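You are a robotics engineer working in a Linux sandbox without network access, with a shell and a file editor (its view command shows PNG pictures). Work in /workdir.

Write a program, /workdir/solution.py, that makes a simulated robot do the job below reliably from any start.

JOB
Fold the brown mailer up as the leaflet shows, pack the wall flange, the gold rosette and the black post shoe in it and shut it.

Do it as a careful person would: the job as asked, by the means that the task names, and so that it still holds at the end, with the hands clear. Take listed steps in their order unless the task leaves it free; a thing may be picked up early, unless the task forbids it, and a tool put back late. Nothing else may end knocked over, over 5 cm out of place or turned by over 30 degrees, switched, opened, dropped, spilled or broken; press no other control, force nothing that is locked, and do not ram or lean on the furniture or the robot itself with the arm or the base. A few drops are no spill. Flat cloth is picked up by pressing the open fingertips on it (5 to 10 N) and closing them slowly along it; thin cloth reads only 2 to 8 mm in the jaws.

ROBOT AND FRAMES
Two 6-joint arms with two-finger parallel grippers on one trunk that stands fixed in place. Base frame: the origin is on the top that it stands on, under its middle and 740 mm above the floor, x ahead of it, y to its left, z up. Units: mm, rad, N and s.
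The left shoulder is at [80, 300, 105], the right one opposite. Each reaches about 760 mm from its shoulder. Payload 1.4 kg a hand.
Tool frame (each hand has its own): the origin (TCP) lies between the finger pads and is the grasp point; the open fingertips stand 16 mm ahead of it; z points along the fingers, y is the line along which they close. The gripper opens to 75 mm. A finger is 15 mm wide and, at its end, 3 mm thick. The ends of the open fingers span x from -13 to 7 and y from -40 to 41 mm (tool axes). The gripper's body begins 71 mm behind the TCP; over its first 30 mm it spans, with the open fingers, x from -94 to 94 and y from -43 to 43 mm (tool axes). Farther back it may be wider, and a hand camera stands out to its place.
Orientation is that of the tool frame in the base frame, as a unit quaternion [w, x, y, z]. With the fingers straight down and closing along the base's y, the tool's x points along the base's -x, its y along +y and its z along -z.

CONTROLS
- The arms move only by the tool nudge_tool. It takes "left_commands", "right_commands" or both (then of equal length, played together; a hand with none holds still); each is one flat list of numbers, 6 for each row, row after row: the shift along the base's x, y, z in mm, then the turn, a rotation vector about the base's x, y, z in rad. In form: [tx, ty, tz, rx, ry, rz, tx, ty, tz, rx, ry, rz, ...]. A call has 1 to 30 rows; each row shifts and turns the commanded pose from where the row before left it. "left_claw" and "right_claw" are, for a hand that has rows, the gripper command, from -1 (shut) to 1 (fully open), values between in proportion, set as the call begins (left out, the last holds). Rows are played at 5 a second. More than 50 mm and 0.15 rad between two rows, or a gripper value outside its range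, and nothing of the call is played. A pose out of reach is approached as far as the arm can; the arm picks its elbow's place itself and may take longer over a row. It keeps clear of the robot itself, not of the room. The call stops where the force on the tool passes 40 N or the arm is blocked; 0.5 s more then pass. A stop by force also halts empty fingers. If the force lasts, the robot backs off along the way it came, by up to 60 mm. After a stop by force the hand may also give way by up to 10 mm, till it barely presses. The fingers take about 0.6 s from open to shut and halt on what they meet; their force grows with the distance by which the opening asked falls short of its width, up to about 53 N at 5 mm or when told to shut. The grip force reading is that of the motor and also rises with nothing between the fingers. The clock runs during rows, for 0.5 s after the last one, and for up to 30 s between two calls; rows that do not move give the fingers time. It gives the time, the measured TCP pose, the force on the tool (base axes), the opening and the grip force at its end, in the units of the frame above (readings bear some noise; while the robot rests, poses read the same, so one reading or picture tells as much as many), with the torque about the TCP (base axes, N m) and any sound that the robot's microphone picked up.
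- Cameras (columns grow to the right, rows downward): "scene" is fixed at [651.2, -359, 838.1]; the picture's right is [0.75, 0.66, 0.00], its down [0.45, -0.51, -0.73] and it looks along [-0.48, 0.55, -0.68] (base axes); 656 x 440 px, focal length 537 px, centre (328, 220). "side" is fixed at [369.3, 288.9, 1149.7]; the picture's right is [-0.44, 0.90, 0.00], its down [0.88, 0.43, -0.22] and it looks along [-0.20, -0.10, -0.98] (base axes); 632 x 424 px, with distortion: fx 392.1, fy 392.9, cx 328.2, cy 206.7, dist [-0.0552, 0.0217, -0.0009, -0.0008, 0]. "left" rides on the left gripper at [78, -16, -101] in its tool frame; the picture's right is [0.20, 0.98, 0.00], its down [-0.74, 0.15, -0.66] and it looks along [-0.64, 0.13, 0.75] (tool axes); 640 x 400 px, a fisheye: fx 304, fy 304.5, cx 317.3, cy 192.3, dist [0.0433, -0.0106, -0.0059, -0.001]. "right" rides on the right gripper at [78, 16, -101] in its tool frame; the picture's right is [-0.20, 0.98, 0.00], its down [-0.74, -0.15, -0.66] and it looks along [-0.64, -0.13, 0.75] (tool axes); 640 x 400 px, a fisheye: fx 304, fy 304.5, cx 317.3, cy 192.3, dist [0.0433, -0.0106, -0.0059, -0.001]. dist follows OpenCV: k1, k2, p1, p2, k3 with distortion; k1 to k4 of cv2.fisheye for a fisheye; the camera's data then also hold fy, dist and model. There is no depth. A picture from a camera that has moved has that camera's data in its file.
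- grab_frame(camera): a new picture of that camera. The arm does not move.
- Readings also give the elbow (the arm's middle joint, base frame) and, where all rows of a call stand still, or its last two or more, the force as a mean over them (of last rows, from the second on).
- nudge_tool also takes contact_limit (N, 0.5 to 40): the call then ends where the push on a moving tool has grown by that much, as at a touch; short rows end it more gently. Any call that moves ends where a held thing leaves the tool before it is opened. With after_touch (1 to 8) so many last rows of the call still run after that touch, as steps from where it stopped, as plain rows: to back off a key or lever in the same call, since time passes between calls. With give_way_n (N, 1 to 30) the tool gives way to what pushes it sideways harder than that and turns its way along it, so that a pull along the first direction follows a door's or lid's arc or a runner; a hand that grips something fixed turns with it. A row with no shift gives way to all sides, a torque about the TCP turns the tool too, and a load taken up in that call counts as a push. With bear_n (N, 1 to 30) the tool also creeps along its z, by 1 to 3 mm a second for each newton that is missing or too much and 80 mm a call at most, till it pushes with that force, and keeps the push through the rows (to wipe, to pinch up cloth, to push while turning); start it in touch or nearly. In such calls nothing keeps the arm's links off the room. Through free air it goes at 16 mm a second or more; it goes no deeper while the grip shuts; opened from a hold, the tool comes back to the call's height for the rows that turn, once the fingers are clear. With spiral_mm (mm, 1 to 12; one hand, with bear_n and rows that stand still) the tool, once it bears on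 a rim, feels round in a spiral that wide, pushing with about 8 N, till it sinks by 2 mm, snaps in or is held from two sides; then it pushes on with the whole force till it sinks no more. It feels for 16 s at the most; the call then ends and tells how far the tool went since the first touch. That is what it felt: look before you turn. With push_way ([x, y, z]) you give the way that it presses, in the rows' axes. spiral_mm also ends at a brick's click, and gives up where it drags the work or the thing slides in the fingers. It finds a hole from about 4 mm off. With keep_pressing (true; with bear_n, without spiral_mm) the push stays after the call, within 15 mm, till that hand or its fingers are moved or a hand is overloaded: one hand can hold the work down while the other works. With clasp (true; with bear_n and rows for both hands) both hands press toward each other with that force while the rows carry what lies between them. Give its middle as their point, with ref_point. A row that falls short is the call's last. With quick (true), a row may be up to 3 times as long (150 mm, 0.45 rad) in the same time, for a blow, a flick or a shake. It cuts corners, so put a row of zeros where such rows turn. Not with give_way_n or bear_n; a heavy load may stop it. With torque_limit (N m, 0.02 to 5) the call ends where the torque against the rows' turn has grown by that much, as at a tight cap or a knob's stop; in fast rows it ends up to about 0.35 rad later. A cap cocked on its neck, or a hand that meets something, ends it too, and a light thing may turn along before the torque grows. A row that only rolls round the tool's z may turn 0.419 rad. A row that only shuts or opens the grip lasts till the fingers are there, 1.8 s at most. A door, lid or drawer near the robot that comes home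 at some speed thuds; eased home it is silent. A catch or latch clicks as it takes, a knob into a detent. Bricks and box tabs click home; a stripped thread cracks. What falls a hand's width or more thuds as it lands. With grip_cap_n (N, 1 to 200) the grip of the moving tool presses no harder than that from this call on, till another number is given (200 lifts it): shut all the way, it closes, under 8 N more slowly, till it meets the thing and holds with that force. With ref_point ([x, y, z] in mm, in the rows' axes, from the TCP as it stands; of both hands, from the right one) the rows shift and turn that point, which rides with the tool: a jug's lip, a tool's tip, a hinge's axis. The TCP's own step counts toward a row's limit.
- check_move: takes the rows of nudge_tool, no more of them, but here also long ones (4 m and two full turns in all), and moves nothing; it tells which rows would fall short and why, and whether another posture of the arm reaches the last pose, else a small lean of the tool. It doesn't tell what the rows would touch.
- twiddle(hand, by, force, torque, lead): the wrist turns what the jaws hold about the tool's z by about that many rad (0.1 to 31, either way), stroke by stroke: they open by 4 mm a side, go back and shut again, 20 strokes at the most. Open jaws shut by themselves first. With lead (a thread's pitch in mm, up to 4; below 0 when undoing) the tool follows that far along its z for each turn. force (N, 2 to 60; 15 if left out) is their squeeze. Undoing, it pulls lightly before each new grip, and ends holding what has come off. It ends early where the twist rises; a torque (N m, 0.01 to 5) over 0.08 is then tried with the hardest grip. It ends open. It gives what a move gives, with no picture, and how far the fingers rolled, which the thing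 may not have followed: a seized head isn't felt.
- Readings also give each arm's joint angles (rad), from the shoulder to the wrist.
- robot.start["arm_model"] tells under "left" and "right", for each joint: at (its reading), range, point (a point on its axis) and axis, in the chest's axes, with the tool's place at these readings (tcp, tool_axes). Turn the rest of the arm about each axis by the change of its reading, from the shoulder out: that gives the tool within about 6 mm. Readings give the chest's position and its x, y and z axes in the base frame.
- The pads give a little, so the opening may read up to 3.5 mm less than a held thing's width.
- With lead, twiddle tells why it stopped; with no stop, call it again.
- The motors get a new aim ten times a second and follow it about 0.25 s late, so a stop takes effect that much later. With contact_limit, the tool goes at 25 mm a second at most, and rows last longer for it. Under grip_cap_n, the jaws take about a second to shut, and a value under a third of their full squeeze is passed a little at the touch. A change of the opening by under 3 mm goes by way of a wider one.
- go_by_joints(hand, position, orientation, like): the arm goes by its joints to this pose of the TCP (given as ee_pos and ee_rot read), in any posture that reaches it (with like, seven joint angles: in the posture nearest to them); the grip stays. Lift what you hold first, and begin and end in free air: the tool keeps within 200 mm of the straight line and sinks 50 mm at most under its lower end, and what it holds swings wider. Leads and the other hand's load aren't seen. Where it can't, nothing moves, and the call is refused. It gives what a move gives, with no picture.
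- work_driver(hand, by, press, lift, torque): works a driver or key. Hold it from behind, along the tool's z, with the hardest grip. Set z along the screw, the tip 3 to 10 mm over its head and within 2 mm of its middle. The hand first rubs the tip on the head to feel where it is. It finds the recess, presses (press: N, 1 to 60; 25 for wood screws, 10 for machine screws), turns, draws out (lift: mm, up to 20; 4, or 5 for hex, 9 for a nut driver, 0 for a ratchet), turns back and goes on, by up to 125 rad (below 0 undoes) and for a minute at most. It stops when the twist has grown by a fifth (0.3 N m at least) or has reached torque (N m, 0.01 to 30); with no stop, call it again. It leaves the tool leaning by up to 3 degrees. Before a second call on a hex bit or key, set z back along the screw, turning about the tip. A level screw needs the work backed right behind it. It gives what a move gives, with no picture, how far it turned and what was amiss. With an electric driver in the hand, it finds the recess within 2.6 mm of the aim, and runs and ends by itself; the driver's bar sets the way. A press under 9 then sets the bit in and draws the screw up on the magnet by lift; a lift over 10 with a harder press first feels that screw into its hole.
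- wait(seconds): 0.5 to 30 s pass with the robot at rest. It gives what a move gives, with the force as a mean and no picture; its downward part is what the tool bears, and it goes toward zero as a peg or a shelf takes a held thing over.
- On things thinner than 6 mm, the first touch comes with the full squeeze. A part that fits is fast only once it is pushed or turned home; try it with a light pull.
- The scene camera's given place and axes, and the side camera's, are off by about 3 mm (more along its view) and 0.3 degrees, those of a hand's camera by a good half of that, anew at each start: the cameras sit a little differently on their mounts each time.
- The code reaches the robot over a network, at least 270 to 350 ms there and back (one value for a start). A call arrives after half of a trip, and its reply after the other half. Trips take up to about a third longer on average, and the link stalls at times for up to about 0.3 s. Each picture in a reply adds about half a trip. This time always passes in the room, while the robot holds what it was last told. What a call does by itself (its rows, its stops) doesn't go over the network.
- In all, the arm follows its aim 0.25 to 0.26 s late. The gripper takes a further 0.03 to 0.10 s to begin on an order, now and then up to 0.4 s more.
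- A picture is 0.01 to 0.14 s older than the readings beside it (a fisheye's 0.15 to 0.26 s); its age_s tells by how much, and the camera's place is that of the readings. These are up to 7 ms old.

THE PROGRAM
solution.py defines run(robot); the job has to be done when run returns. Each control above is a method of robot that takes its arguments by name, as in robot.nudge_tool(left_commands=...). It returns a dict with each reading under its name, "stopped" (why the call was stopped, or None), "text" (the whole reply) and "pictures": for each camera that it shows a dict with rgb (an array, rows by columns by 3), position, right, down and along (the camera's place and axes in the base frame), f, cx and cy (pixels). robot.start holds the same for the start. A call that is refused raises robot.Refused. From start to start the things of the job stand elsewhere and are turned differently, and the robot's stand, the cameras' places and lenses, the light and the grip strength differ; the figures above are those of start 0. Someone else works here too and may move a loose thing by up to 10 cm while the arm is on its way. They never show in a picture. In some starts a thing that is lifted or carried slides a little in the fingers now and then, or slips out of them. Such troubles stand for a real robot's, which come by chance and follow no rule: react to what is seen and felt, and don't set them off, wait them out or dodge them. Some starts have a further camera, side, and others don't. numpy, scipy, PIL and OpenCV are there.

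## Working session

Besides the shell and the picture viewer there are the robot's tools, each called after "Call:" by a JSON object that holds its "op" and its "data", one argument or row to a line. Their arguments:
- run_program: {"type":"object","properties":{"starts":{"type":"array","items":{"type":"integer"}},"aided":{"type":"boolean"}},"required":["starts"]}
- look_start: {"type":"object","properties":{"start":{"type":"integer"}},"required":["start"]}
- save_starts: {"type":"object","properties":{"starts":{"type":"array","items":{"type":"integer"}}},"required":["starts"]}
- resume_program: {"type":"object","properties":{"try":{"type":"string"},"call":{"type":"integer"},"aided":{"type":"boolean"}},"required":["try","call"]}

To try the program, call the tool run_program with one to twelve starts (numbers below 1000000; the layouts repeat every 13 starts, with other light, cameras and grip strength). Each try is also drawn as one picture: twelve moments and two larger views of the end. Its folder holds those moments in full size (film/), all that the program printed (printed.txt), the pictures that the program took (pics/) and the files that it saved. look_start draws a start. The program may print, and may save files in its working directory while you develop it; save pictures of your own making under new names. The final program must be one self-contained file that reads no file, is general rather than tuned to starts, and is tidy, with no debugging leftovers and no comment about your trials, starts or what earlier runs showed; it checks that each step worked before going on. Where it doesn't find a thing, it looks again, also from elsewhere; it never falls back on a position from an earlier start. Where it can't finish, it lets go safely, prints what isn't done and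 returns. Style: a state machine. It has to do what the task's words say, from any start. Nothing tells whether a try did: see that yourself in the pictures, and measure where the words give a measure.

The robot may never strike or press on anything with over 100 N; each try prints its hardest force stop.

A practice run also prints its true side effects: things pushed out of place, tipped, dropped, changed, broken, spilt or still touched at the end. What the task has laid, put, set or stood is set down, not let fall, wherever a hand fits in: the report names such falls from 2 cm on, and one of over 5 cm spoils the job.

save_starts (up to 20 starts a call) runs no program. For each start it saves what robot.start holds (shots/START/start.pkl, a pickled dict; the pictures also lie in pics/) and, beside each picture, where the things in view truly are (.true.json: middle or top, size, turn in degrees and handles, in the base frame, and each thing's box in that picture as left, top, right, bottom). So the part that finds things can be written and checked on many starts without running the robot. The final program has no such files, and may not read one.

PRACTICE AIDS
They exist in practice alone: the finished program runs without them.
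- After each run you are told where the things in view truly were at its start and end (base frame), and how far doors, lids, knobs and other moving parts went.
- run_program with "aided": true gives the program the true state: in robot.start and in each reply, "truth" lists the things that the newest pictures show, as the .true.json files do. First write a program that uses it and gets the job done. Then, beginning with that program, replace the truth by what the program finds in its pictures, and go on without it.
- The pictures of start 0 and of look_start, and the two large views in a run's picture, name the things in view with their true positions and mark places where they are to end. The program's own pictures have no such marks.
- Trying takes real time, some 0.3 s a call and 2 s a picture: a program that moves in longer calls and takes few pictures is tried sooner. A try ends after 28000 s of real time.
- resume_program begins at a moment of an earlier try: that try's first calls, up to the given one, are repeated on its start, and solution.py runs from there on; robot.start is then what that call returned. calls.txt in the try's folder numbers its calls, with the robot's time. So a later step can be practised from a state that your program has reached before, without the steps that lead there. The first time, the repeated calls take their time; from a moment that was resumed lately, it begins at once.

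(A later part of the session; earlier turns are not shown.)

```bash
cd /workdir; sed -n 1,380p src/m6_ops.py
```

```text
# ------------------------------------------------------------------------------- folding steps

LID_STATION = (130, 0, -90)         # where the back wall is best raised
MAIN_STATION = (225, 0, -90)        # and where both hands reach all of the mailer
UPRIGHT = 93.0      # where a long wall stops, with its ears on the base
FLAP_LENGTH = {"front": 70.5, "back ear": 52.0, "front ear": 52.0, "inner": 69.0}
FLAP_SPOTS = {"front": (-78, -45, 45, 78), "back ear": (0,), "inner": (0,)}     # along the hinge


def backed(pose, distance):
    """The hand drawn back along its fingers."""
    return pose @ shift((0, 0, -distance))


def raised(pose, height):
    return shift(height * EZ) @ pose


def flap_angle(angles, name):
    """The slope of a flap that lies on the table; an inner wall hangs on three creases."""
    if kind(name) == "inner":
        return sum(angles[part, name[1]] for part in ("outer", "top", "inner"))
    return angles[name]


def approach(job, way, opening):
    """Take the hand to where a stroke begins and look at the mailer once more from there."""
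    body, hand, planned = job.body, way.hand, job.world.pose @ way.poses
    job.latest = (hand, planned[-1])
    job.undo.append(partial(withdraw, job, hand))
    body.travel(hand, planned[0], opening)
    job.eyes.confirm(hand)
    poses = job.world.pose @ way.poses
    moved = norm((poses - planned)[:, :3, 3]).max()
    if moved > 25:
        raise Setback("the mailer is not where it was")
    if moved > 6:
        body.move(hand, poses[0])
    if not body.can_reach(hand, [Push(pose, -press * EZ) for pose, press in zip(poses, way.how.get("press", [0] * 30))]):
        raise Setback("the stroke is out of reach")
    return poses


def withdraw(job, hand):
    """Let go of the card, wherever the hand is, and get clear of it."""
    body, arm = job.body, job.body.arms[hand]
    if body.planner.free_margin(hand, arm.q) < 10:
        body.move(hand, arm.pose)
        if not arm.loaded:
            body.grip({hand: max(arm.opening + 12, 30)})
        back_off(job, hand)


def back_off(job, hand, *path):
    """Leave the card along a path; with none, or if that is out of reach, by the freest of a few short ways."""
    body, arm = job.body, job.body.arms[hand]
    if not path or arm.solve(np.array(path))[1].min() < -1:
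        pose = arm.pose
        outward = (pose - job.world.pose)[:3, 3] * (1, 1, 0)
        back, outward = -pose[:3, 2], outward / norm(outward)
        paths = [shift(np.outer((15, 30, 50), way / norm(way))) @ pose @ turn(EY, tilt * np.arange(1, 4) / 3)
                 for way in (back, EZ, back + EZ, outward + EZ, outward + back) for tilt in (0, 15, -15)]
        path = max(paths, key=lambda path: body.planner.free_margin(hand, arm.solve(path)[0]).sum() + min(30 * arm.solve(path)[1].min(), 0))
    body.move(hand, *path, step=25)


def prise_step(world, name):
    """One fingertip presses on the crease, the other nips the flap's edge, and the hand rolls over."""
    panel, span = PANELS[name], FLAP_LENGTH[kind(name)] * cos(flap_angle(world.angles, name))
    opening = min(75.0, span + 10)
    inset = max(opening - span - 5, 1)
    ways = []
    for hand, spot, side, tilt, roll in itertools.product(HANDS, FLAP_SPOTS[kind(name)], (1, -1), (0, 15, 30), (46, 40, 34)):
        pivot = panel.hinge + spot * panel.axis - inset * panel.out + CARD / 2 * EZ
        level = hand_at(pivot + opening / 2 * panel.out, EZ, side * panel.axis, tilt)
        keys = [(raised(level, 45), opening, world.angles)]
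        keys += [(turn(panel.axis, a, pivot) @ level, opening, world.having({name: world.angles[name] + a})) for a in (0, roll)]
        ways.append(stroke(hand, keys, (name, panel.parent, "base"), (46 - roll) / 2 + tilt / 8, press=(0, 25, 25),
                           name=name, level=level, pivot=pivot, opening=opening, span=span, roll=roll))
    return Step(f"prise up the {kind(name)}", prise, [ways], [world.having({name: a}) for a in (20, 50)],
                -12 * (flap_angle(world.angles, name) > 12))


def prise(job, way):
    name, level, pivot, opening, span = (way.how[key] for key in ("name", "level", "pivot", "opening", "span"))
    approach(job, way, opening)
    body, arm, box, panel, hand = job.body, job.body.arms[way.hand], job.world.pose, PANELS[name], way.hand
    inward = -np.sign(level[:3, 1] @ panel.out)
    force = -25 * EZ - 2 * box[:3, :3] @ panel.out
    down = turn(panel.axis, -2.2, pivot) @ level
    down = raised(down, body.touch_down(hand, box @ down))
    body.move(hand, Push(box @ down, force, 0.45 * inward * opening * EY), step=12)
    down = shift((span / 2 - 2 - (down[:3, 3] - panel.hinge) @ panel.out) * panel.out) @ down
    body.move(hand, *[Push(box @ down, force, 0.45 * inward * span * EY)] * 4, opening=span - 4, grip_cap_n=25)
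    body.grip({hand: 0}, 16)
    if arm.opening < span - 12:
        body.move(hand, box @ down, box @ raised(down, 30), opening=opening)
        raise Setback("the fingertip missed the flap's edge")
    pivot = down[:3, 3] - span / 2 * panel.out
    rolled = [box @ turn(panel.axis, a, pivot) @ down for a in np.linspace(6, way.how["roll"] + 2, 8)]
    body.play({hand: [body.aim_for(hand, Push(pose, share * force, inward * span / 2 * EY))
                      for pose, share in zip(rolled, np.linspace(1, 0.55, 8))]})
    body.wait(4)
    body.move(hand, *[Push(rolled[-1], -12 * EZ, inward * span / 2 * EY)] * 2, rolled[-1], opening=span + 10, grip_cap_n=60)
    job.world.angles[name] = set_after(job.world.angles[name] + way.how["roll"])
    back_off(job, hand, backed(rolled[-1], 15), raised(backed(rolled[-1], 30), 25))


def hold_on(name, point, heading, side):
    """The hand on the flat blank with a point of a panel between its pads and its wrist off along heading."""
    panel = PANELS[name]
    up = cos(heading) * panel.out + sin(heading) * panel.axis
    return hand_at(panel.hinge + point[0] * panel.out + point[1] * panel.axis, up, side * cross(up, EZ))


def clasping(hand, name, hold, states, opening=24.0, approach=45.0, touched=(), penalty=0.0, **how):
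    """A stroke in which the hand takes a panel between its pads and leads it through these hinge angles."""
    poses = [unfold(angles)[name] @ hold for angles in states]
    keys = [(backed(poses[0], approach), opening, states[0]), (poses[0], opening, states[0])]
    keys += [(pose, 3.0, angles) for pose, angles in zip(poses[1:], states[1:])]
    return stroke(hand, keys, (name, *touched), penalty, name=name, hold=hold, opening=opening, approach=approach, **how)


def flap_holds(name, overlap):
    """Ways to hold a flap that stands up from the table, with how far the hand is tilted."""
    depth = FLAP_LENGTH[kind(name)] - overlap
    return [(hold_on(name, (depth, spot), 0, side) @ turn(EY, -tilt), tilt)
            for spot in FLAP_SPOTS[kind(name)] for side in (1, -1) for tilt in (0, 15, 30)]


def crease_step(world, name, rest):
    """Take a raised flap between the pads and bend it so far that it springs back to rest, or part of that way."""
    panel, length, slope = PANELS[name], FLAP_LENGTH[kind(name)], world.angles[name]
    ways = []
    for (askew, penalty), part in itertools.product(((0, 0), (14, 0), (26, 0), (36, 3), (45, 10)), (False, True)):
        first, last = slope + askew, 108 if part else held_for(rest)
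        overlap = min(26, (length * sin(slope) - 6) / sin(first))
        if not 42 < first < 100 or overlap < 8 or (part and slope > 52):
            continue
        opening = overlap * np.tan(np.radians(askew)) + 19
        edge = [length * (cos(a) * panel.out + sin(a) * EZ) for a in (slope, first)]
        inward = cos(first) * EZ - sin(first) * panel.out
        offset = shift(edge[0] - edge[1] + (opening / 2 - 9) * inward)
        states = [world.having({name: a}) for a in (first, (first + last) / 2, last)]
        for hand, (hold, tilt) in itertools.product(HANDS, flap_holds(name, overlap)):
            poses = [unfold(angles)[name] @ hold for angles in states]
            keys = [(backed(offset @ poses[0], 40), opening, world.angles), (offset @ poses[0], opening, world.angles)]
            keys += [(pose, CARD, angles) for pose, angles in zip(poses, states)]
            ways.append(stroke(hand, keys, (name,), penalty + 7 * part + tilt / 8, name=name, hold=hold,
                               opening=opening, first=first, last=last))
    return Step(f"fold the {kind(name)}", crease, [ways], [world.having({name: a}) for a in (slope, 60, 100, 140)], 2)


def crease(job, way):
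    body, world, hand = job.body, job.world, way.hand
    name, hold, last = way.how["name"], way.how["hold"], way.how["last"]
    astride, goal = approach(job, way, way.how["opening"])[1:3]
    get_round(job, hand, astride)
    body.grip({hand: 0}, 15)
    body.move(hand, *blend(astride, goal, 4), opening=0, grip_cap_n=60)
    check_pads(job, hand, CARD)
    world.angles[name] = way.how["first"]
    lead(job, hand, name, hold, {name: last}, press=8 if name == "front" else 3.5)
    body.wait(5)
    lead(job, hand, name, hold, {name: set_after(last)})
    if name == "front" and last > 120:      # the side flaps have bent the ears back
        world.angles.update({("front ear", s): -20.0 for s in (1, -1)})
    let_go(job, hand)


def get_round(job, hand, pose):
    """Bring the open fingers in on both sides of a piece of card."""
    job.body.move(hand, pose, step=20)
    if (pose - job.body.arms[hand].pose)[:3, 3] @ pose[:3, 2] > 8:
        raise Setback("a fingertip has landed on the card's edge")


def pinch(job, hand, thickness, force=60):
    """Close the pads, lightly at first."""
    job.body.grip({hand: 0}, 15)
    job.body.squeeze(hand, force)
    check_pads(job, hand, thickness)


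def check_pads(job, hand, thickness):
    if abs(job.body.arms[hand].opening + 0.7 - thickness) > 1.0 + thickness / 6:
        let_go(job, hand, 25 + thickness)
        raise Setback("the card is not between the pads")


def lead(job, hand, name, hold, goal, press=0.0, **options):
    """Lead the held panel to other hinge angles."""
    world = job.world
    steps = int(max(abs(goal[k] - world.angles[k]) for k in goal) // 8) + 1
    states = [world.having({k: world.angles[k] + (a - world.angles[k]) * (i + 1) / steps for k, a in goal.items()})
              for i in range(steps)]
    job.body.move(hand, *[Push(world.pose @ unfold(a)[name] @ hold, -press * EZ) for a in states], **options)
    world.angles.update(goal)


def let_go(job, hand, opening=26.0, distance=45.0):
    body = job.body
    body.grip({hand: opening})
    pose = body.arms[hand].pose
    back_off(job, hand, backed(pose, distance / 2), backed(pose, distance))


# ------------------------------------------------------------------------ holding and sliding

def wall_holds(world, s, **how):
    """Ways to take a finished side wall, three layers thick, from above."""
    ways = []
    for hand, y, camera, tilt in itertools.product(HANDS, (-15, 10), (-EY, EY), (0, 20, 35, 50)):
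        pose = hand_at(vec(s * 95, y, 44), EZ, camera, tilt * -camera[1])
        keys = [(backed(pose, 45), 36, world.angles), (pose, 36, world.angles)]
        ways.append(stroke(hand, keys, side_wall(s), tilt / 20, opening=36.0, thickness=10.0, **how))
    return ways


def sliding_holds(world):
    """Ways to take hold of something that stands up from the mailer, to slide it by.

    A flap is held a little farther folded than it stands, since any bending back takes set out of its crease."""
    angles, ways = world.angles, []
    for s in (1, -1):
        if is_locked(angles, s):
            ways += wall_holds(world, s)
    if ways:
        return ways
    for name in ["front"] + [("back ear", s) for s in (1, -1) if angles["back"] < 8]:
        if 55 < angles[name] < 105:
            ways += [clasping(hand, name, hold, [world.having({name: angles[name] + 4})], penalty=tilt / 8, thickness=CARD)
                     for hand in HANDS for hold, tilt in flap_holds(name, 26)]
    return ways


def take_hold(job, way):
    """Close the pads on an upright wall; returns the hand's pose in the mailer's axes."""
    body, world, hand = job.body, job.world, way.hand
    hold = approach(job, way, way.how["opening"])[-1]
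    get_round(job, hand, hold)
    pinch(job, hand, way.how["thickness"], 40)
    pose = body.arms[hand].pose
    world.place[:2] += ((pose - hold)[:3, 3] @ hold[:3, 1]) * hold[:2, 1]
    return way.poses[-1]


def slide(path, job, way):
    """Slide the mailer through the places of a path."""
    hold = take_hold(job, way)
    path = path.copy()
    path[:, 2] = np.unwrap(path[:, 2], period=360)
    path[1:-1] = (path[:-2] + 2 * path[1:-1] + path[2:]) / 4
    job.body.move(way.hand, *[Push(on_table(place) @ hold, -0.5 * EZ) for place in path[1:]], step=18)
    job.world.place = (path[-1] + (0, 0, wrap(path[-1, 2]) - path[-1, 2]))
    let_go(job, way.hand, way.how["opening"])


def pressing_ways(world, s):
    """Ways to pin the blank to the table with the open fingertips, on the flap of one side."""
    spots = [(("outer", s), 140)] + [(("inner", s), x) for x in (185, 215)]
    ways = []
    for hand, (name, x), heading, tilt in itertools.product(HANDS, spots, range(0, 360, 45), (0, 25)):
        if unfold(world.angles)[name][2, 2] > cos(4):
            pose = hand_at(vec(s * x, 0, CARD), EZ, vec(cos(heading), sin(heading), 0), tilt)
            keys = [(raised(pose, 60), 50, world.angles), (pose, 50, world.angles)]
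            ways.append(stroke(hand, keys, [(part, s) for part in ("outer", "top", "inner")], tilt / 8, press=(0, 18)))
    return ways


def press_down(job, way):
    pose = approach(job, way, 50)[1]
    job.body.move(way.hand, Push(raised(pose, job.body.touch_down(way.hand, pose)), -18 * EZ), step=15)


def lift_off(job, way):
    pose = job.body.arms[way.hand].pose
    job.body.move(way.hand, pose, raised(pose, 15), raised(pose, 60), step=20)


# --------------------------------------------------------------------------- ears and back wall

def front_ear_step(world, s, rest):
    """Take a front ear from above and swing it in, all the way or, where the wrist runs out, part of it."""
    name, ways = ("front ear", s), []
    first = world.angles[name]
    for hand, side, tilt, last in itertools.product(HANDS, (1, -1), (0, 8, 15, 30), (80, 100, held_for(rest))):
        part = last < 120
        if not (part and first > 25):
            hold = hold_on(name, (34, s * 10), s * (90 - tilt), side)
            states = [world.having({name: a}) for a in np.linspace(first, last, 5)]
            ways.append(clasping(hand, name, hold, states, penalty=5 * part + 2 * (last < 90), last=last, thickness=CARD))
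    sweep = [world.having({name: a}) for a in (first, 45, 90)]
    return Step("fold in a front ear", fold_front_ear, [ways, pressing_ways(world, -s)], sweep, 2 * (first > 25))


def clasp(job, way):
    """Close the pads on a panel as it stands; returns the hold in the panel's axes."""
    get_round(job, way.hand, approach(job, way, way.how["opening"])[1])
    pinch(job, way.hand, CARD)
    return way.how["hold"]


def fold_front_ear(job, way, holder):
    name, last = way.how["name"], way.how["last"]
    press_down(job, holder)
    hold = clasp(job, way)
    lead(job, way.hand, name, hold, {name: last})
    job.body.wait(5)
    lead(job, way.hand, name, hold, {name: set_after(last)})
    let_go(job, way.hand)
    lift_off(job, holder)


def back_wall_ways(world, sides, swings, spots, press):
    """Take a folded back ear from above. The hand swings the wall up by it until it leans clear of the lid;
    from there, pressing the ear down levers the wall upright while the ear turns between the pads.

    A spot on the ear is given by how far it is out from the wall and up from the wall's crease."""
    ways, first = [], world.angles["back"]
    for hand, s, side, lean, swing, (out, up) in itertools.product(HANDS, sides, (1, -1), (38, 44, 52), swings, spots):
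        name, middle = ("back ear", s), min(first + swing, UPRIGHT)

        def key(back, leaning):
            angles = world.having({name: 90, "back": back})
            return unfold(angles)[name] @ backed(hold_on(name, (out, s * (29.5 - up)), s * (leaning - back), side), -10), CARD, angles

        keys = [key(back, lean - middle + back) for back in np.linspace(first, middle, 3)]
        keys += [key(back, lean) for back in np.linspace(middle, UPRIGHT, 3)[1:]]
        keys[:1] = [(backed(keys[0][0], away), 24, keys[0][2]) for away in (50, 0)]
        if out * sin(middle) - up * cos(middle) > 13:
            ways.append(stroke(hand, keys, (name,), (UPRIGHT - middle) / 10, press=[0, 0, 8, 8, press, press], name=name,
                               hold=inverse(unfold(keys[-1][2])[name]) @ keys[-1][0], opening=24.0, lean=lean, swing=swing, up=up))
    return ways


def back_wall_step(world):
    sweep = [world.having({"back": a}) for a in (8, 30, 92)]
    return Step("raise the back wall", raise_back_wall, [back_wall_ways(world, (1, -1), (50, 60, 70), ((42, 24), (41, 35), (38, 46)), 14)], sweep)


def swing_back_wall(job, way):
    body, hand = job.body, way.hand
    clasp(job, way)
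    poses = job.world.pose @ way.poses
    legs = [[Push(pose, -press * EZ) for pose in blend(a, b, 3)] for a, b, press in zip(poses[1:], poses[2:], way.how["press"][2:])]
    body.move(hand, *legs[0], *legs[1])
    body.grip({hand: 0}, 16)
    body.move(hand, *legs[2], *legs[3], legs[3][-1], step=15)
    job.world.angles.update({way.how["name"]: 90, "back": UPRIGHT})


def raise_back_wall(job, way):
    swing_back_wall(job, way)
    job.body.wait(7)
    job.body.squeeze(way.hand)
    ease_back_wall(job, way)
    let_go(job, way.hand)


def ease_back_wall(job, way):
    """Lead the wall back to where it rests: let go, it would snap back and tip the mailer over."""
    lead(job, way.hand, way.how["name"], way.how["hold"], {"back": 47}, press=2)


# ---------------------------------------------------------------------------------- side walls

def side_hand(s, x, z, lean, tilt, opening):
    """The hand across a side wall with its inner fingertip at x, z; it leans out and tilts to the front."""
    up, across = vec(s * sin(lean), 0, cos(lean)), vec(s * cos(lean), 0, -sin(lean))
    return hand_at(vec(s * x, np.interp(x, (160, 220), (16, 38)), z) + opening / 2 * across, up, -EY, tilt)


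def roll_in_step(world, s):
    """Scoop the flap up with shut fingers, open them across it and fold the inner wall down between them;
    then squeeze its tabs over the base and press them into their slots with the palm."""
    upright, tilt = world.having({"back": 87}), 40
    scoop = world.angles["outer", s] < 25
```

```bash
cd /workdir; sed -n 380,720p src/m6_ops.py
```

```text
    scoop = world.angles["outer", s] < 25
    ways = []
    for hand, low, high, early in itertools.product(HANDS, (45, 30), (45, 35, 25), (0, 15, 30) if scoop else (0,)):
        # (x, z, lean, tilt, opening) of the hand; (outer wall, inner wall's slope) that go with it
        course = [((268, 50, low, early, 0), (0, 20)), ((252, 6, low, early, 0), (0, 20)),
                  ((233, 7, low, early, 0), (0, 20)), ((222, 42, low, early, 0), (4, 42)),
                  ((199, 78, (low + high) / 2, (early + tilt) / 2, 0), (17, 62)), ((162, 99, high, tilt, 0), (40, 86)),
                  ((118, 108, high, tilt, 68), (66, 108))]
        if not scoop:
            course = [((x, z, high, tilt, 75), (55, 160)) for x, z in ((140, 135), (118, 100))]
        course += [((82, 98, high, tilt, 68), (89, 128)), ((52, 72, 26, tilt, 62), (89, 185)),
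                   ((58, 40, 17, tilt, 50), (89, 222)), ((73, 28, 8, tilt, 30), (89, 245)), ((90, 27, 0, tilt, 9), (90, 270))]
        keys = [(side_hand(s, *at), at[4], {**upright, ("outer", s): outer, ("top", s): (slope - outer) / 2, ("inner", s): (slope - outer) / 2})
                for at, (outer, slope) in course]
        keys.append((backed(keys[-1][0], 70), 30, keys[-1][2]))
        ways.append(stroke(hand, keys, side_wall(s), (90 - low - high) / 6, s=s, openings=[key[1] for key in keys]))
    holds = wall_holds(world, -s) if is_locked(world.angles, -s) else back_wall_ways(world, (-s,), (90,), ((36, 50), (33, 55)), 8)
    return Step("roll in a side wall", roll_in, [ways, holds], [{**upright, ("outer", s): a} for a in (15, 45)])


def roll_in(job, way, holder):
    """The long walls must stand within a few degrees of upright: else their ears hold the wall's top up."""
    body, world, hand, s, openings = job.body, job.world, way.hand, way.how["s"], way.how["openings"]
    if "name" in holder.how:
        lead(job, holder.hand, holder.how["name"], clasp(job, holder), {"back": 88.5}, press=6)
        job.undo.append(partial(ease_back_wall, job, holder))
        job.eyes.tracker.loosen({"back": 4, "lid": 3, holder.how["name"]: 3})
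    else:
        hold_down(job, holder)
    poses = approach(job, way, openings[0])
    legs = zip(openings[1:], [blend(a, b, 4) for a, b in zip(poses, poses[1:-1])])
    for opening, alike in itertools.groupby(legs, key=lambda leg: leg[0]):
        body.move(hand, *[pose for _, leg in alike for pose in leg], opening=opening * (opening > 10), step=20, grip_cap_n=60)
    astride, clicks = poses[-2], body.clicks
    for _ in range(4):
        if body.arms[hand].opening > 10.5:
            body.grip({hand: body.arms[hand].opening + 4})
            body.grip({hand: 0})
    pressing = body.aim_for(hand, Push(raised(astride, -9), -27 * EZ, (13, 0, -87)))
    for _ in range(4):
        if body.clicks < clicks + 2:
            body.move(hand, *[raised(astride, -2)] * 3, opening=15)
            body.grip({hand: 0}, 12)
            body.play({hand: [pressing] * 5}, step=10)
            body.grip({hand: 14})
    body.move(hand, raised(astride, -9), astride, poses[-1], opening=30)
    if body.clicks == clicks:
        world.angles.update({("outer", s): 52.0, ("top", s): 40.0, ("inner", s): 70.0})
        raise Setback("the tabs did not click home")
    world.angles.update(dict.fromkeys(side_wall(s), 90.0), back=86.0)
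    job.undo.clear()
    release(job, holder)


def hold_down(job, holder):
    job.body.move(holder.hand, Push(job.world.pose @ take_hold(job, holder), -10 * EZ))


def release(job, holder):
    """Take the load off a holding hand before it lets go."""
    job.body.move(holder.hand, job.body.arms[holder.hand].pose)
    let_go(job, holder.hand, holder.how["opening"])


def flap_steps(world):
    """The steps that may come next in folding up the front wall and the back ears."""
    angles, steps = world.angles, []
    flaps = [name for name in ("front", ("back ear", 1), ("back ear", -1)) if angles[name] < 79]
    for name in flaps[:1] if "front" in flaps and sliding_holds(world) else flaps:
        onward = dict(outcome=world.having({name: 88.0}), station=LID_STATION)
        if angles[name] < 42:
            steps.append(replace(prise_step(world, name), **onward))
        if angles[name] > 12:
            steps.append(replace(crease_step(world, name, 93 if name == "front" else 91), **onward))
    return steps


def ear_steps(world):
    """The steps that may come next in folding in the front ears and lifting the side flaps' ends off the table."""
    angles, sides = world.angles, [s for s in (1, -1) if not is_locked(world.angles, s)]
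    if angles["front"] < 79 and all(angles["front ear", s] < 25 for s in (1, -1)):
        return [crease_step(world, "front", 93)]
    return ([front_ear_step(world, s, 90) for s in sides if angles["front ear", s] < 80]
            + [prise_step(world, ("inner", s)) for s in sides if flap_angle(angles, ("inner", s)) < 12 and angles["front ear", -s] >= 80])


# ------------------------------------------------------------------------------------- packing

def round_part(heading, tilt):
    """The hand round a part that stands on the origin."""
    return hand_at(vec(0, 0, 2.5 + 7.5 * sin(abs(tilt))), EZ, vec(cos(heading), sin(heading), 0), tilt)


def pick_ways(world, name, tilt):
    """Ways to take a part from where it lies; their poses are given in the base frame."""
    ways = []
    for hand, heading in itertools.product(HANDS, range(0, 360, 15)):
        pose = shift(world.parts[name]) @ round_part(heading, tilt)
        centres, radii = hand_spheres(hand, 75)
        centres = carry(pose, centres)
        gaps = [cylinder_gap(centres, at, PARTS[other].width / 2, at[2] + PARTS[other].height) - radii
                for other, at in world.parts.items() if other != name]
        gap = min(np.min(gaps, initial=AMPLE), card_gap(world.angles, carry(inverse(world.pose), centres), radii))
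        ways.append(Stroke(hand, np.array([raised(pose, 55), pose]), min(AMPLE, 8 + gap), dict(part=name)))
    return ways


def pack_step(planner, name):
    """Beside a side wall the hand leans inwards to fit, and the part comes down on its inner edge first."""
    world, part, ways = planner.world, PARTS[name], []
    x, y = part.berth
    leaning = shift((x, y, CARD)) @ turn(EY, -15 * np.sign(x), (-np.sign(x) * part.width / 2, 0, 0))
    for tilt in 29 + 0.62 * y + np.arange(-9, 4, 3):
        picks = pick_ways(world, name, tilt)
        hands = [hand for hand in HANDS if planner.rate([[pick for pick in picks if pick.hand == hand]], np.zeros((1, 3)))[0][0] > 5]
        for hand, skew in itertools.product(hands, (-8, 0, 8)):
            pose = leaning @ round_part(skew - 90, tilt)
            keys = [(raised(pose, height), part.width + 6, world.angles) for height in (85, 40, 0)]
            ways.append(stroke(hand, keys, ("base",), part=name, tilt=tilt))
    return Step(f"pack the {name}", pack, [ways], [world.angles])


def pack(job, way):
    body, hand, name = job.body, way.hand, way.how["part"]
    pick_up(job, hand, name, way.how["tilt"])
    poses = approach(job, way, None)
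    check_load(job, hand, name)
    body.move(hand, poses[1], raised(poses[2], 8), step=25)
    body.move(hand, poses[2], raised(poses[2], -3), step=6)
    check_load(job, hand, name)
    body.arms[hand].loaded = False
    job.world.parts[name] = carry(job.world.pose, vec(*PARTS[name].berth, CARD)[None])[0]
    body.grip({hand: PARTS[name].width + 6})
    body.move(hand, raised(poses[2], 10), poses[1], poses[0], step=25)


def pick_up(job, hand, name, tilt):
    body, world, planned = job.body, job.world, job.world.parts[name]
    picks = [pick for pick in pick_ways(world, name, tilt) if pick.hand == hand]
    poses = body.planner.rate([picks], np.zeros((1, 3)))[1][0][0].poses
    job.latest = (hand, poses[-1])
    body.travel(hand, poses[0], 75)
    job.eyes.confirm_part(hand, name)
    over, around = shift(world.parts[name] - planned) @ poses
    job.undo.append(partial(put_back, job, hand, name, around))
    body.move(hand, over, raised(around, 20), around, around, step=20)
    body.grip({hand: 0}, 20)
    body.squeeze(hand, 45)
    check_load(job, hand, name)
    body.arms[hand].loaded = True
    body.move(hand, raised(around, 10), over, step=20)
    check_load(job, hand, name)


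def has_load(arm, name):
    return abs(arm.opening + 1.5 - PARTS[name].width) < 6


def check_load(job, hand, name):
    if not has_load(job.body.arms[hand], name):
        raise Setback(f"the {name} is not between the pads")


def put_back(job, hand, name, around):
    """Set a part that is still held down where it came from; one that is gone has to be found again."""
    body, arm = job.body, job.body.arms[hand]
    if arm.loaded and has_load(arm, name):
        body.travel(hand, raised(around, 55))
        body.move(hand, raised(around, 10), around, raised(around, -2), step=12)
    elif job.world.holds(job.world.parts[name][None])[0] and not arm.loaded:
        return
    else:
        job.world.parts[name] = arm.pose[:3, 3] * (1, 1, 0)
    arm.loaded = False
    job.unsure.add(name)
    if norm(arm.pose[:3, 3] - around[:3, 3]) < 30:
        body.move(hand, around, around, raised(around, 55), opening=75, step=20)


# ------------------------------------------------------------------------------------ shutting

def lid_slope(angles):
    return 180 - angles["back"] - angles["lid"]


def sloping(angles, slope):
    return {**angles, "lid": 180 - angles["back"] - slope}


def lid_flap_steps(world, name, last):
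    """Take the tuck flap or a wing of the upright lid by its edge and break its crease, best with the mailer held."""
    if name == "tuck":
        holds = [((32, s * 56), s * heading) for s in (1, -1) for heading in (70, 80, 90)]
    else:
        holds = [((38, name[1] * 3), -name[1] * heading) for heading in (25, 40, 55)]
    ways = []
    states = [world.having({name: a}) for a in np.linspace(world.angles[name], last, 5)]
    for hand, (spot, heading), side, lid in itertools.product(HANDS, holds, (1, -1), (0, -8)):
        course = states[:1] + [{**angles, "lid": angles["lid"] + lid} for angles in states[1:]]
        ways.append(clasping(hand, name, hold_on(name, spot, heading, side), course, penalty=-lid / 2,
                             last=last, lid=course[-1]["lid"]))
    step = Step(f"fold the {kind(name)}", fold_lid_flap, [ways], states, -15)
    return [replace(step, roles=[ways, wall_holds(world, 1) + wall_holds(world, -1)], worth=0), step]


def fold_lid_flap(job, way, holder=None):
    name, last, lid = way.how["name"], way.how["last"], job.world.angles["lid"]
    if holder:
        hold_down(job, holder)
    hold = clasp(job, way)
    lead(job, way.hand, name, hold, {name: last, "lid": way.how["lid"]}, press=3 if holder else 7)
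    job.body.wait(5)
    lead(job, way.hand, name, hold, {name: set_after(last), "lid": lid}, press=2)
    let_go(job, way.hand)
    if holder:
        release(job, holder)


def cupping(angles, name, spot, reach, opening, side, tilt, skew=0.0, gap=0.0):
    """The open hand round the outside of a crease: one fingertip on the flap, reach from the crease and at spot
    along it, the other a gap away from the flap's parent, skew farther along."""
    panel, poses, angle = PANELS[name], unfold(angles), angles[name]
    behind = np.sqrt((opening - 2) ** 2 - skew ** 2 - (reach * sin(angle) + gap) ** 2) - reach * cos(angle)
    root = panel.hinge + spot * panel.axis - CARD / 2 * EZ
    flap = carry(poses[name], np.array([root + reach * panel.out]))[0]
    parent = carry(poses[panel.parent], np.array([root + skew * panel.axis - behind * panel.out - gap * EZ]))[0]
    up = cross(flap - parent, poses[name][:3, :3] @ panel.axis)
    camera = cross(up, flap - parent)
    return hand_at((flap + parent) / 2, up / norm(up), side * camera / norm(camera), tilt) @ shift((-7.5 * np.sign(tilt), 0, 0))


def wings_step(world):
    """Each hand holds a wing in with one fingertip and brings the lid down with the other. Once the wings are
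    between the walls, the hands roll up and take the lid so low that it cannot spring back far enough to free them."""
    roles, first = [], lid_slope(world.angles)
    # the lid's slope, and where the front fingertip is: as on a wing at this angle, this far out and along
    course = [(slope, 96, 41, depth) for slope, depth in zip(np.linspace(first, 42, 4), np.linspace(12, 6, 4))]
    course += [(32, 72, 32, 6), (20, 58, 28, 6), (36, 58, 28, 6), (54, 58, 28, 6)]
    states = [sloping(world.having({("wing", s): 90 for s in (1, -1)}), slope) for slope, *_ in course]
    for hand, s in ((RIGHT, 1), (LEFT, -1)):
        name, ways = ("wing", s), []
        for tilt, (skew, opening) in itertools.product((30, 40, 50, 60), ((0, 49), (15, 52), (25, 55))):
            poses = [cupping({**angles, name: wing}, name, -s * depth, reach, opening, -s, tilt, -s * skew)
                     for angles, (_, wing, reach, depth) in zip(states, course)]
            first, last = (unfold(angles)["lid"][:3, :3] for angles in (states[0], states[-1]))
            keys = [(shift(first @ vec(s * out, 0, -back)) @ poses[0], opening, world.angles) for out, back in ((70, 12), (35, 10))]
            keys += [(shift(first @ vec(0, 0, -3)) @ poses[0], opening, states[0])]
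            keys += [(pose, opening, angles) for pose, angles in zip(poses[1:], states[1:])]
            keys += [(shift(last @ vec(s * out, 0, -15)) @ poses[-1], opening, states[-1]) for out in (10, 70)]
            ways.append(stroke(hand, keys, (name, "lid"), name=name, tilt=tilt, skew=skew, opening=opening))
        roles.append(ways)
    return Step("bring the wings in", bring_wings_in, roles, states)


def bring_wings_in(job, *ways):
    body = job.body
    for way in reversed(ways):
        approach(job, way, way.how["opening"])
    poses = {way.hand: job.world.pose @ way.poses for way in ways}
    body.move_both({hand: path[1:2] for hand, path in poses.items()})
    body.move_both({hand: [path[2]] * 4 + list(path[3:8]) for hand, path in poses.items()}, step=8)
    body.wait(5)
    body.move_both({hand: path[8:] for hand, path in poses.items()}, step=15)
    job.world.angles.update(sloping(job.world.angles, 52) | {("wing", s): 88.0 for s in (1, -1)})


def pinning_ways(world):
    """Ways to pin the mailer to the table with the shut fingertips on a side wall's top."""
    ways = []
    for (hand, s), lean, tilt in itertools.product(((RIGHT, 1), (LEFT, -1)), (30, 40), (0, 15)):
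        pose = shift((0, -36, 0)) @ side_hand(s, 94, 75.5 + 7.5 * sin(tilt), lean, tilt, 0)
        keys = [(shift((s * out, 0, up)) @ pose, 0, world.angles) for out, up in ((35, 45), (0, 0))]
        ways.append(stroke(hand, keys, [(part, s) for part in ("outer", "top", "inner", "wing", "front ear")],
                           tilt / 5 + lean / 10, press=(0, 16), s=s, lean=lean, tilt=tilt))
    return ways


def tuck_step(world):
    """The open hand cups the lid's front edge, folds the flap under and lowers its tip behind the front wall.
    Then the hand moves forward, and its rear finger presses the lid home."""
    first, tuck = lid_slope(world.angles), world.angles["tuck"]
    # the lid's slope, the flap's angle, the front fingertip's reach and the rear one's gap
    course = [(first, tuck, 49, 8), (min(first, 58), 80, 49, 10), (min(first, 56), 108, 49, 9), (41, 107, 48, 2),
              (32, 105, 45, 0), (25, 102, 38, 0)]
    states = [{**sloping(world.angles, slope), "tuck": angle} for slope, angle, *_ in course]
    ways = []
    for (hand, s), spot, lean in itertools.product(((RIGHT, 1), (LEFT, -1)), (0, 15, 30), (35, 42, 50)):
        poses = [cupping(angles, "tuck", s * spot, reach, 74, s, lean, gap=gap) for angles, (*_, reach, gap) in zip(states, course)]
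        keys = [(raised(poses[0], height), 74, states[0]) for height in (45, 12)] + list(zip(poses[1:], [74] * 5, states[1:]))
        for slope, y in ((22, 192), (10, 205), (0, 205)):
            angles = {**sloping(world.angles, slope), "tuck": 85}
            rear = carry(unfold(angles)["lid"], vec(s * spot, y, 0)[None])[0]
            keys.append((hand_at(rear - 37 * EY, EZ, s * EX, lean) @ shift((-7.5, 0, 0)), 74, angles))
        ways.append(stroke(hand, keys, ("tuck", "lid"), spot / 10, spot=spot, lean=lean))
    return Step("tuck the flap in", tuck_in, [ways, pinning_ways(world)], states)


def tuck_in(job, way, holder):
    body, hand = job.body, way.hand
    beside, wall = approach(job, holder, 0)
    wall = raised(wall, body.touch_down(holder.hand, wall))
    body.move(holder.hand, Push(wall, -16 * EZ - 2 * holder.how["s"] * job.world.pose[:3, 0]), step=15)
    poses = approach(job, way, 74)
    body.move(hand, poses[1])
    body.insist({hand: poses[2:7]})
    entered = (poses[6] - body.arms[hand].pose)[:3, 3] @ job.world.pose[:3, 1] < 6
    if entered:
        body.move(hand, *[Push(pose, -force * EZ, (7.5, 37 * SIGN[hand], 0)) for pose, force in zip(poses[7:], (5, 5, 9))], step=8)
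        body.wait(8)
    last = poses[-1] if entered else poses[6]
    body.move(hand, raised(last, 15), raised(last, 70), step=15)
    body.move(holder.hand, wall, raised(wall, 8), beside, step=20)
    if not entered:
        raise Setback("the flap did not get behind the front wall")
    job.world.angles.update(sloping(job.world.angles, 0), tuck=83.0)


def shut_step(world):
    """Press the lid down with the shut fingertips."""
    states = [sloping(world.angles, slope) for slope in (lid_slope(world.angles), 0)]
    ways = []
    for (hand, s), heading, tilt in itertools.product(((RIGHT, 1), (LEFT, -1)), range(0, 360, 45), (0, 15, 30)):
        poses = [hand_at(carry(unfold(angles)["lid"], vec(0, 215, 0)[None])[0] + 7.5 * sin(tilt) * EZ, EZ,
                         vec(cos(heading), sin(heading), 0), tilt) for angles in states]
        keys = [(backed(poses[0], 35), 0, states[0])] + list(zip(poses, (0, 0), states))
        ways.append(stroke(hand, keys, ("tuck", "lid"), tilt / 10, press=(0, 5, 12), heading=heading, tilt=tilt))
    return Step("press the lid shut", shut, [ways], states)


def shut(job, way):
    body, hand = job.body, way.hand
    poses = approach(job, way, 0)
    body.move(hand, poses[1], Push(poses[2], -12 * EZ), step=10)
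    body.wait(6)
    body.move(hand, poses[2], poses[1], poses[0], step=15)
    job.world.angles.update(sloping(job.world.angles, 0))
```

```bash
cd /workdir; cat src/m0_head.py src/m2_mailer.py
```

```text
"""Fold a roll-end mailer, pack three fittings in it and shut it.

Lengths are in mm, angles in degrees (joint angles in rad). A pose is a 4 x 4 matrix. A hand's pose
is that of the point midway between its fingertips, with the tool's axes.
"""
import itertools
import re
from collections import Counter
from contextlib import suppress
from dataclasses import dataclass, field, replace
from enum import Enum
from functools import cached_property, lru_cache, partial

import cv2
import numpy as np
from scipy.linalg import block_diag
from scipy.spatial.transform import Rotation

LEFT, RIGHT = "left", "right"
HANDS = (LEFT, RIGHT)
SIGN = {LEFT: 1.0, RIGHT: -1.0}
OTHER = {LEFT: RIGHT, RIGHT: LEFT}
EX, EY, EZ = np.eye(3)


class Setback(Exception):
    """A step did not go as planned; it may be tried again after a new look."""


class Lost(Setback):
    """A part is not where it was last seen."""

    def __init__(self, name):
        super().__init__(f"the {name} is not where it was")
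        self.name = name


class GiveUp(Exception):
    """The job cannot be finished."""


# ------------------------------------------------------------------------------------ geometry

def sin(angle):
    return np.sin(np.radians(angle))


def cos(angle):
    return np.cos(np.radians(angle))


def wrap(angle):
    return (angle + 180) % 360 - 180


def vec(*values):
    return np.array(values, float)


def norm(v):
    return np.sqrt(np.einsum("...i,...i", v, v))


def cross(a, b):
    return a[..., [1, 2, 0]] * b[..., [2, 0, 1]] - a[..., [2, 0, 1]] * b[..., [1, 2, 0]]


def grid(*values):
    return np.array(list(itertools.product(*values)), float)


def rotation(axis, radians):
    """Rotation matrices about one unit axis, for any array of angles."""
    x, y, z = axis
    k = np.array([[0, -z, y], [z, 0, -x], [-y, x, 0]])
    a = np.asarray(radians, float)[..., None, None]
    return np.eye(3) + np.sin(a) * k + (1 - np.cos(a)) * (k @ k)


def rotvec(matrix):
    return Rotation.from_matrix(matrix).as_rotvec()


def frame(axes, origin):
    axes, origin = np.asarray(axes, float), np.asarray(origin, float)
    out = np.zeros(np.broadcast_shapes(axes.shape[:-2], origin.shape[:-1]) + (4, 4))
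    out[..., :3, :3], out[..., :3, 3], out[..., 3, 3] = axes, origin, 1
    return out


def shift(offset):
    return frame(np.eye(3), offset)


def turn(axis, angle, about=(0, 0, 0)):
    """A turn about the line along axis through the point about."""
    r = rotation(axis, np.radians(angle))
    return frame(r, about - r @ np.asarray(about, float))


def twist(values):
    """The pose for a shift and a rotation vector, given as six numbers."""
    return frame(Rotation.from_rotvec(values[3:], degrees=True).as_matrix(), values[:3])


def inverse(pose):
    r = np.swapaxes(pose[..., :3, :3], -1, -2)
    return frame(r, -(r @ pose[..., :3, 3:])[..., 0])


def carry(pose, points):
    """Points (n x 3) given in a pose's axes, in the axes that the pose is given in."""
    return points @ np.swapaxes(pose[..., :3, :3], -1, -2) + pose[..., None, :3, 3]


def on_table(place):
    """The pose of a place (x, y, yaw) on the table."""
    place = np.asarray(place, float)
    return frame(rotation(EZ, np.radians(place[..., 2])), place * (1, 1, 0))


def blend(a, b, steps):
    """Poses on the straight way from a (left out) to b."""
    t = np.arange(1, steps + 1)[:, None] / steps
    spin = Rotation.from_rotvec(t * rotvec(b[:3, :3] @ a[:3, :3].T)).as_matrix()
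    return list(frame(spin @ a[:3, :3], a[:3, 3] + t * (b[:3, 3] - a[:3, 3])))


def hand_at(point, up, camera, tilt=0):
    """The hand with its fingertips at point and its wrist along up, then tilted towards its camera."""
    return frame(np.stack([camera, cross(camera, up), -up], 1), point) @ turn(EY, -tilt)


def cylinder_gap(points, centre, radius, top):
    out = np.hypot(points[..., 0] - centre[0], points[..., 1] - centre[1]) - radius
    over = points[..., 2] - top
    return np.hypot(np.maximum(out, 0), np.maximum(over, 0)) + np.minimum(np.maximum(out, over), 0)


def block_gap(points, pose, half):
    d = np.abs((points - pose[:3, 3]) @ pose[:3, :3]) - half
    return norm(np.maximum(d, 0)) + np.minimum(d.max(-1), 0)


# -------------------------------------------------------------------------------------- mailer
# The mailer's own axes: the origin is under the middle of its base, y points to the lid, z up.

CARD = 3.0


@dataclass
class Panel:
    """A convex piece of the blank, hinged to its parent; out points from the hinge across the piece."""
    parent: str
    hinge: np.ndarray
    out: np.ndarray
    outline: np.ndarray

    def __post_init__(self):
        self.hinge, self.out = vec(*self.hinge, CARD / 2), vec(*self.out, 0)
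        self.axis = cross(self.out, EZ)
        ring = np.array(self.outline, float)
        edges = np.roll(ring, -1, 0) - ring
        if (ring[:, 0] * edges[:, 1] - ring[:, 1] * edges[:, 0]).sum() < 0:
            ring = ring[::-1]
            edges = np.roll(ring, -1, 0) - ring
        self.outline = ring
        self.normals = edges[:, ::-1] * (1, -1) / norm(edges)[:, None]
        self.reach = (self.normals * ring).sum(1)

    def covers(self, point):
        return (self.normals @ point < self.reach).all()


def cut_blank():
    def strip(half, near, far):
        return [(-half, near), (half, near), (half, far), (-half, far)]

    tuck = [(82.5, 237.3), (82.5, 281), (79.8, 291), (72.5, 298.3), (62.5, 301)]
    panels = {"base": Panel("", (0, 0), (0, 1), strip(98.2, -56.5, 56.5)),
              "front": Panel("base", (0, -56.5), (0, -1), strip(95, -56.5, -127)),
              "back": Panel("base", (0, 56.5), (0, 1), strip(95, 56.5, 127.5)),
              "lid": Panel("back", (0, 127.5), (0, 1), strip(87, 127.5, 237.3)),
              "tuck": Panel("lid", (0, 237.3), (0, 1), tuck + [(-x, y) for x, y in tuck[::-1]])}
    ear = np.array([(95, 59.5), (143, 59.5), (147, 63), (147, 108.5), (123, 123.5), (95, 125.5)])
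    wing = np.array([(87, 130.5), (97, 132), (108, 136.5), (120, 144), (127, 150), (140, 165), (149, 177.5),
                     (149, 208), (87, 229.5)])
    for s in (1, -1):
        def side(parent, near, far, half_near, half_far):
            return Panel(parent, (s * near, 0), (s, 0), [(s * near, -half_near), (s * far, -half_far),
                                                         (s * far, half_far), (s * near, half_near)])

        panels["front ear", s] = Panel("front", (s * 95, -86), (s, 0), ear * (s, -1))
        panels["back ear", s] = Panel("back", (s * 95, 86), (s, 0), ear * (s, 1))
        panels["wing", s] = Panel("lid", (s * 87, 193), (s, 0), wing * (s, 1))
        panels["outer", s] = side("base", 98.2, 169.2, 57.5, 57.5)
        panels["top", s] = side(("outer", s), 169.2, 176, 53, 53)
        panels["inner", s] = side(("top", s), 176, 245, 53, 48)
    return panels


PANELS = cut_blank()
HINGES = [name for name in PANELS if name != "base"]


def kind(name):
    return name if isinstance(name, str) else name[0]


def unfold(angles):
    """For each panel, the pose that takes it from the flat blank to where these hinge angles put it."""
    return panel_poses(tuple(angles[name] for name in HINGES))


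@lru_cache(500)
def panel_poses(angles):
    poses = {"base": np.eye(4)}
    for name, angle in zip(HINGES, angles):
        panel = PANELS[name]
        poses[name] = poses[panel.parent] @ turn(panel.axis, angle, panel.hinge)
    return poses


def card_gap(angles, centres, radii, skip=()):
    """The least gap between spheres, given in the mailer's axes, and its panels."""
    points, gap = np.ascontiguousarray(centres.reshape(-1, 3).T), 1e6
    for name, pose in unfold(angles).items():
        if name not in skip:
            panel, local = PANELS[name], pose[:3, :3].T @ (points - pose[:3, 3:])
            beyond = (panel.normals @ local[:2] - panel.reach[:, None]).max(0, initial=0)
            gap = np.minimum(gap, beyond ** 2 + (local[2] - CARD / 2) ** 2)
    return (np.sqrt(gap).reshape(centres.shape[:-1]) - radii).min(-1) - CARD / 2


def card_points(angles):
    """Points along all edges of the mailer, in its own axes."""
    points = []
    for name, pose in unfold(angles).items():
        ring = PANELS[name].outline
        for a, b in zip(ring, np.roll(ring, -1, 0)):
            n = int(norm(b - a) // 45) + 1
            points.append(carry(pose, along(vec(*a, CARD / 2), vec(*b, CARD / 2), np.arange(n) / n)))
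    return np.vstack(points)


def side_wall(s):
    """The panels that make up a finished side wall."""
    return [(part, s) for part in ("outer", "top", "inner", "front ear", "back ear")]


def is_locked(angles, s):
    return angles["outer", s] > 80 and angles["top", s] + angles["inner", s] > 170


def free_hinges(angles):
    return [name for name in HINGES if not any(is_locked(angles, s) and name in side_wall(s) for s in (1, -1))]


def set_after(held):
    """The angle to which a crease springs back after being held at an angle."""
    return 0.63 * (held - 8)


def held_for(rest):
    return rest / 0.63 + 8


# --------------------------------------------------------------------------------------- parts

@dataclass
class Part:
    """A round fitting whose outer wall is as high as rim."""
    width: float
    height: float
    rim: float
    circles: list       # the radius and height of its round edges
    berth: tuple        # where it goes in the mailer


FLANGE, ROSETTE, SHOE = "wall flange", "gold rosette", "black post shoe"
PARTS = {FLANGE: Part(54, 17, 10, [(27, 8), (21, 13), (12.5, 17)], (43, 21)),
         ROSETTE: Part(50, 17, 8, [(25, 6), (20, 9), (14, 12)], (-44, 22)),
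         SHOE: Part(48, 16, 14, [(24, 14), (24, 3), (12, 16)], (0, -15))}
BOARD = vec(110, 260, 15)       # the board that they lie on, in a row
```

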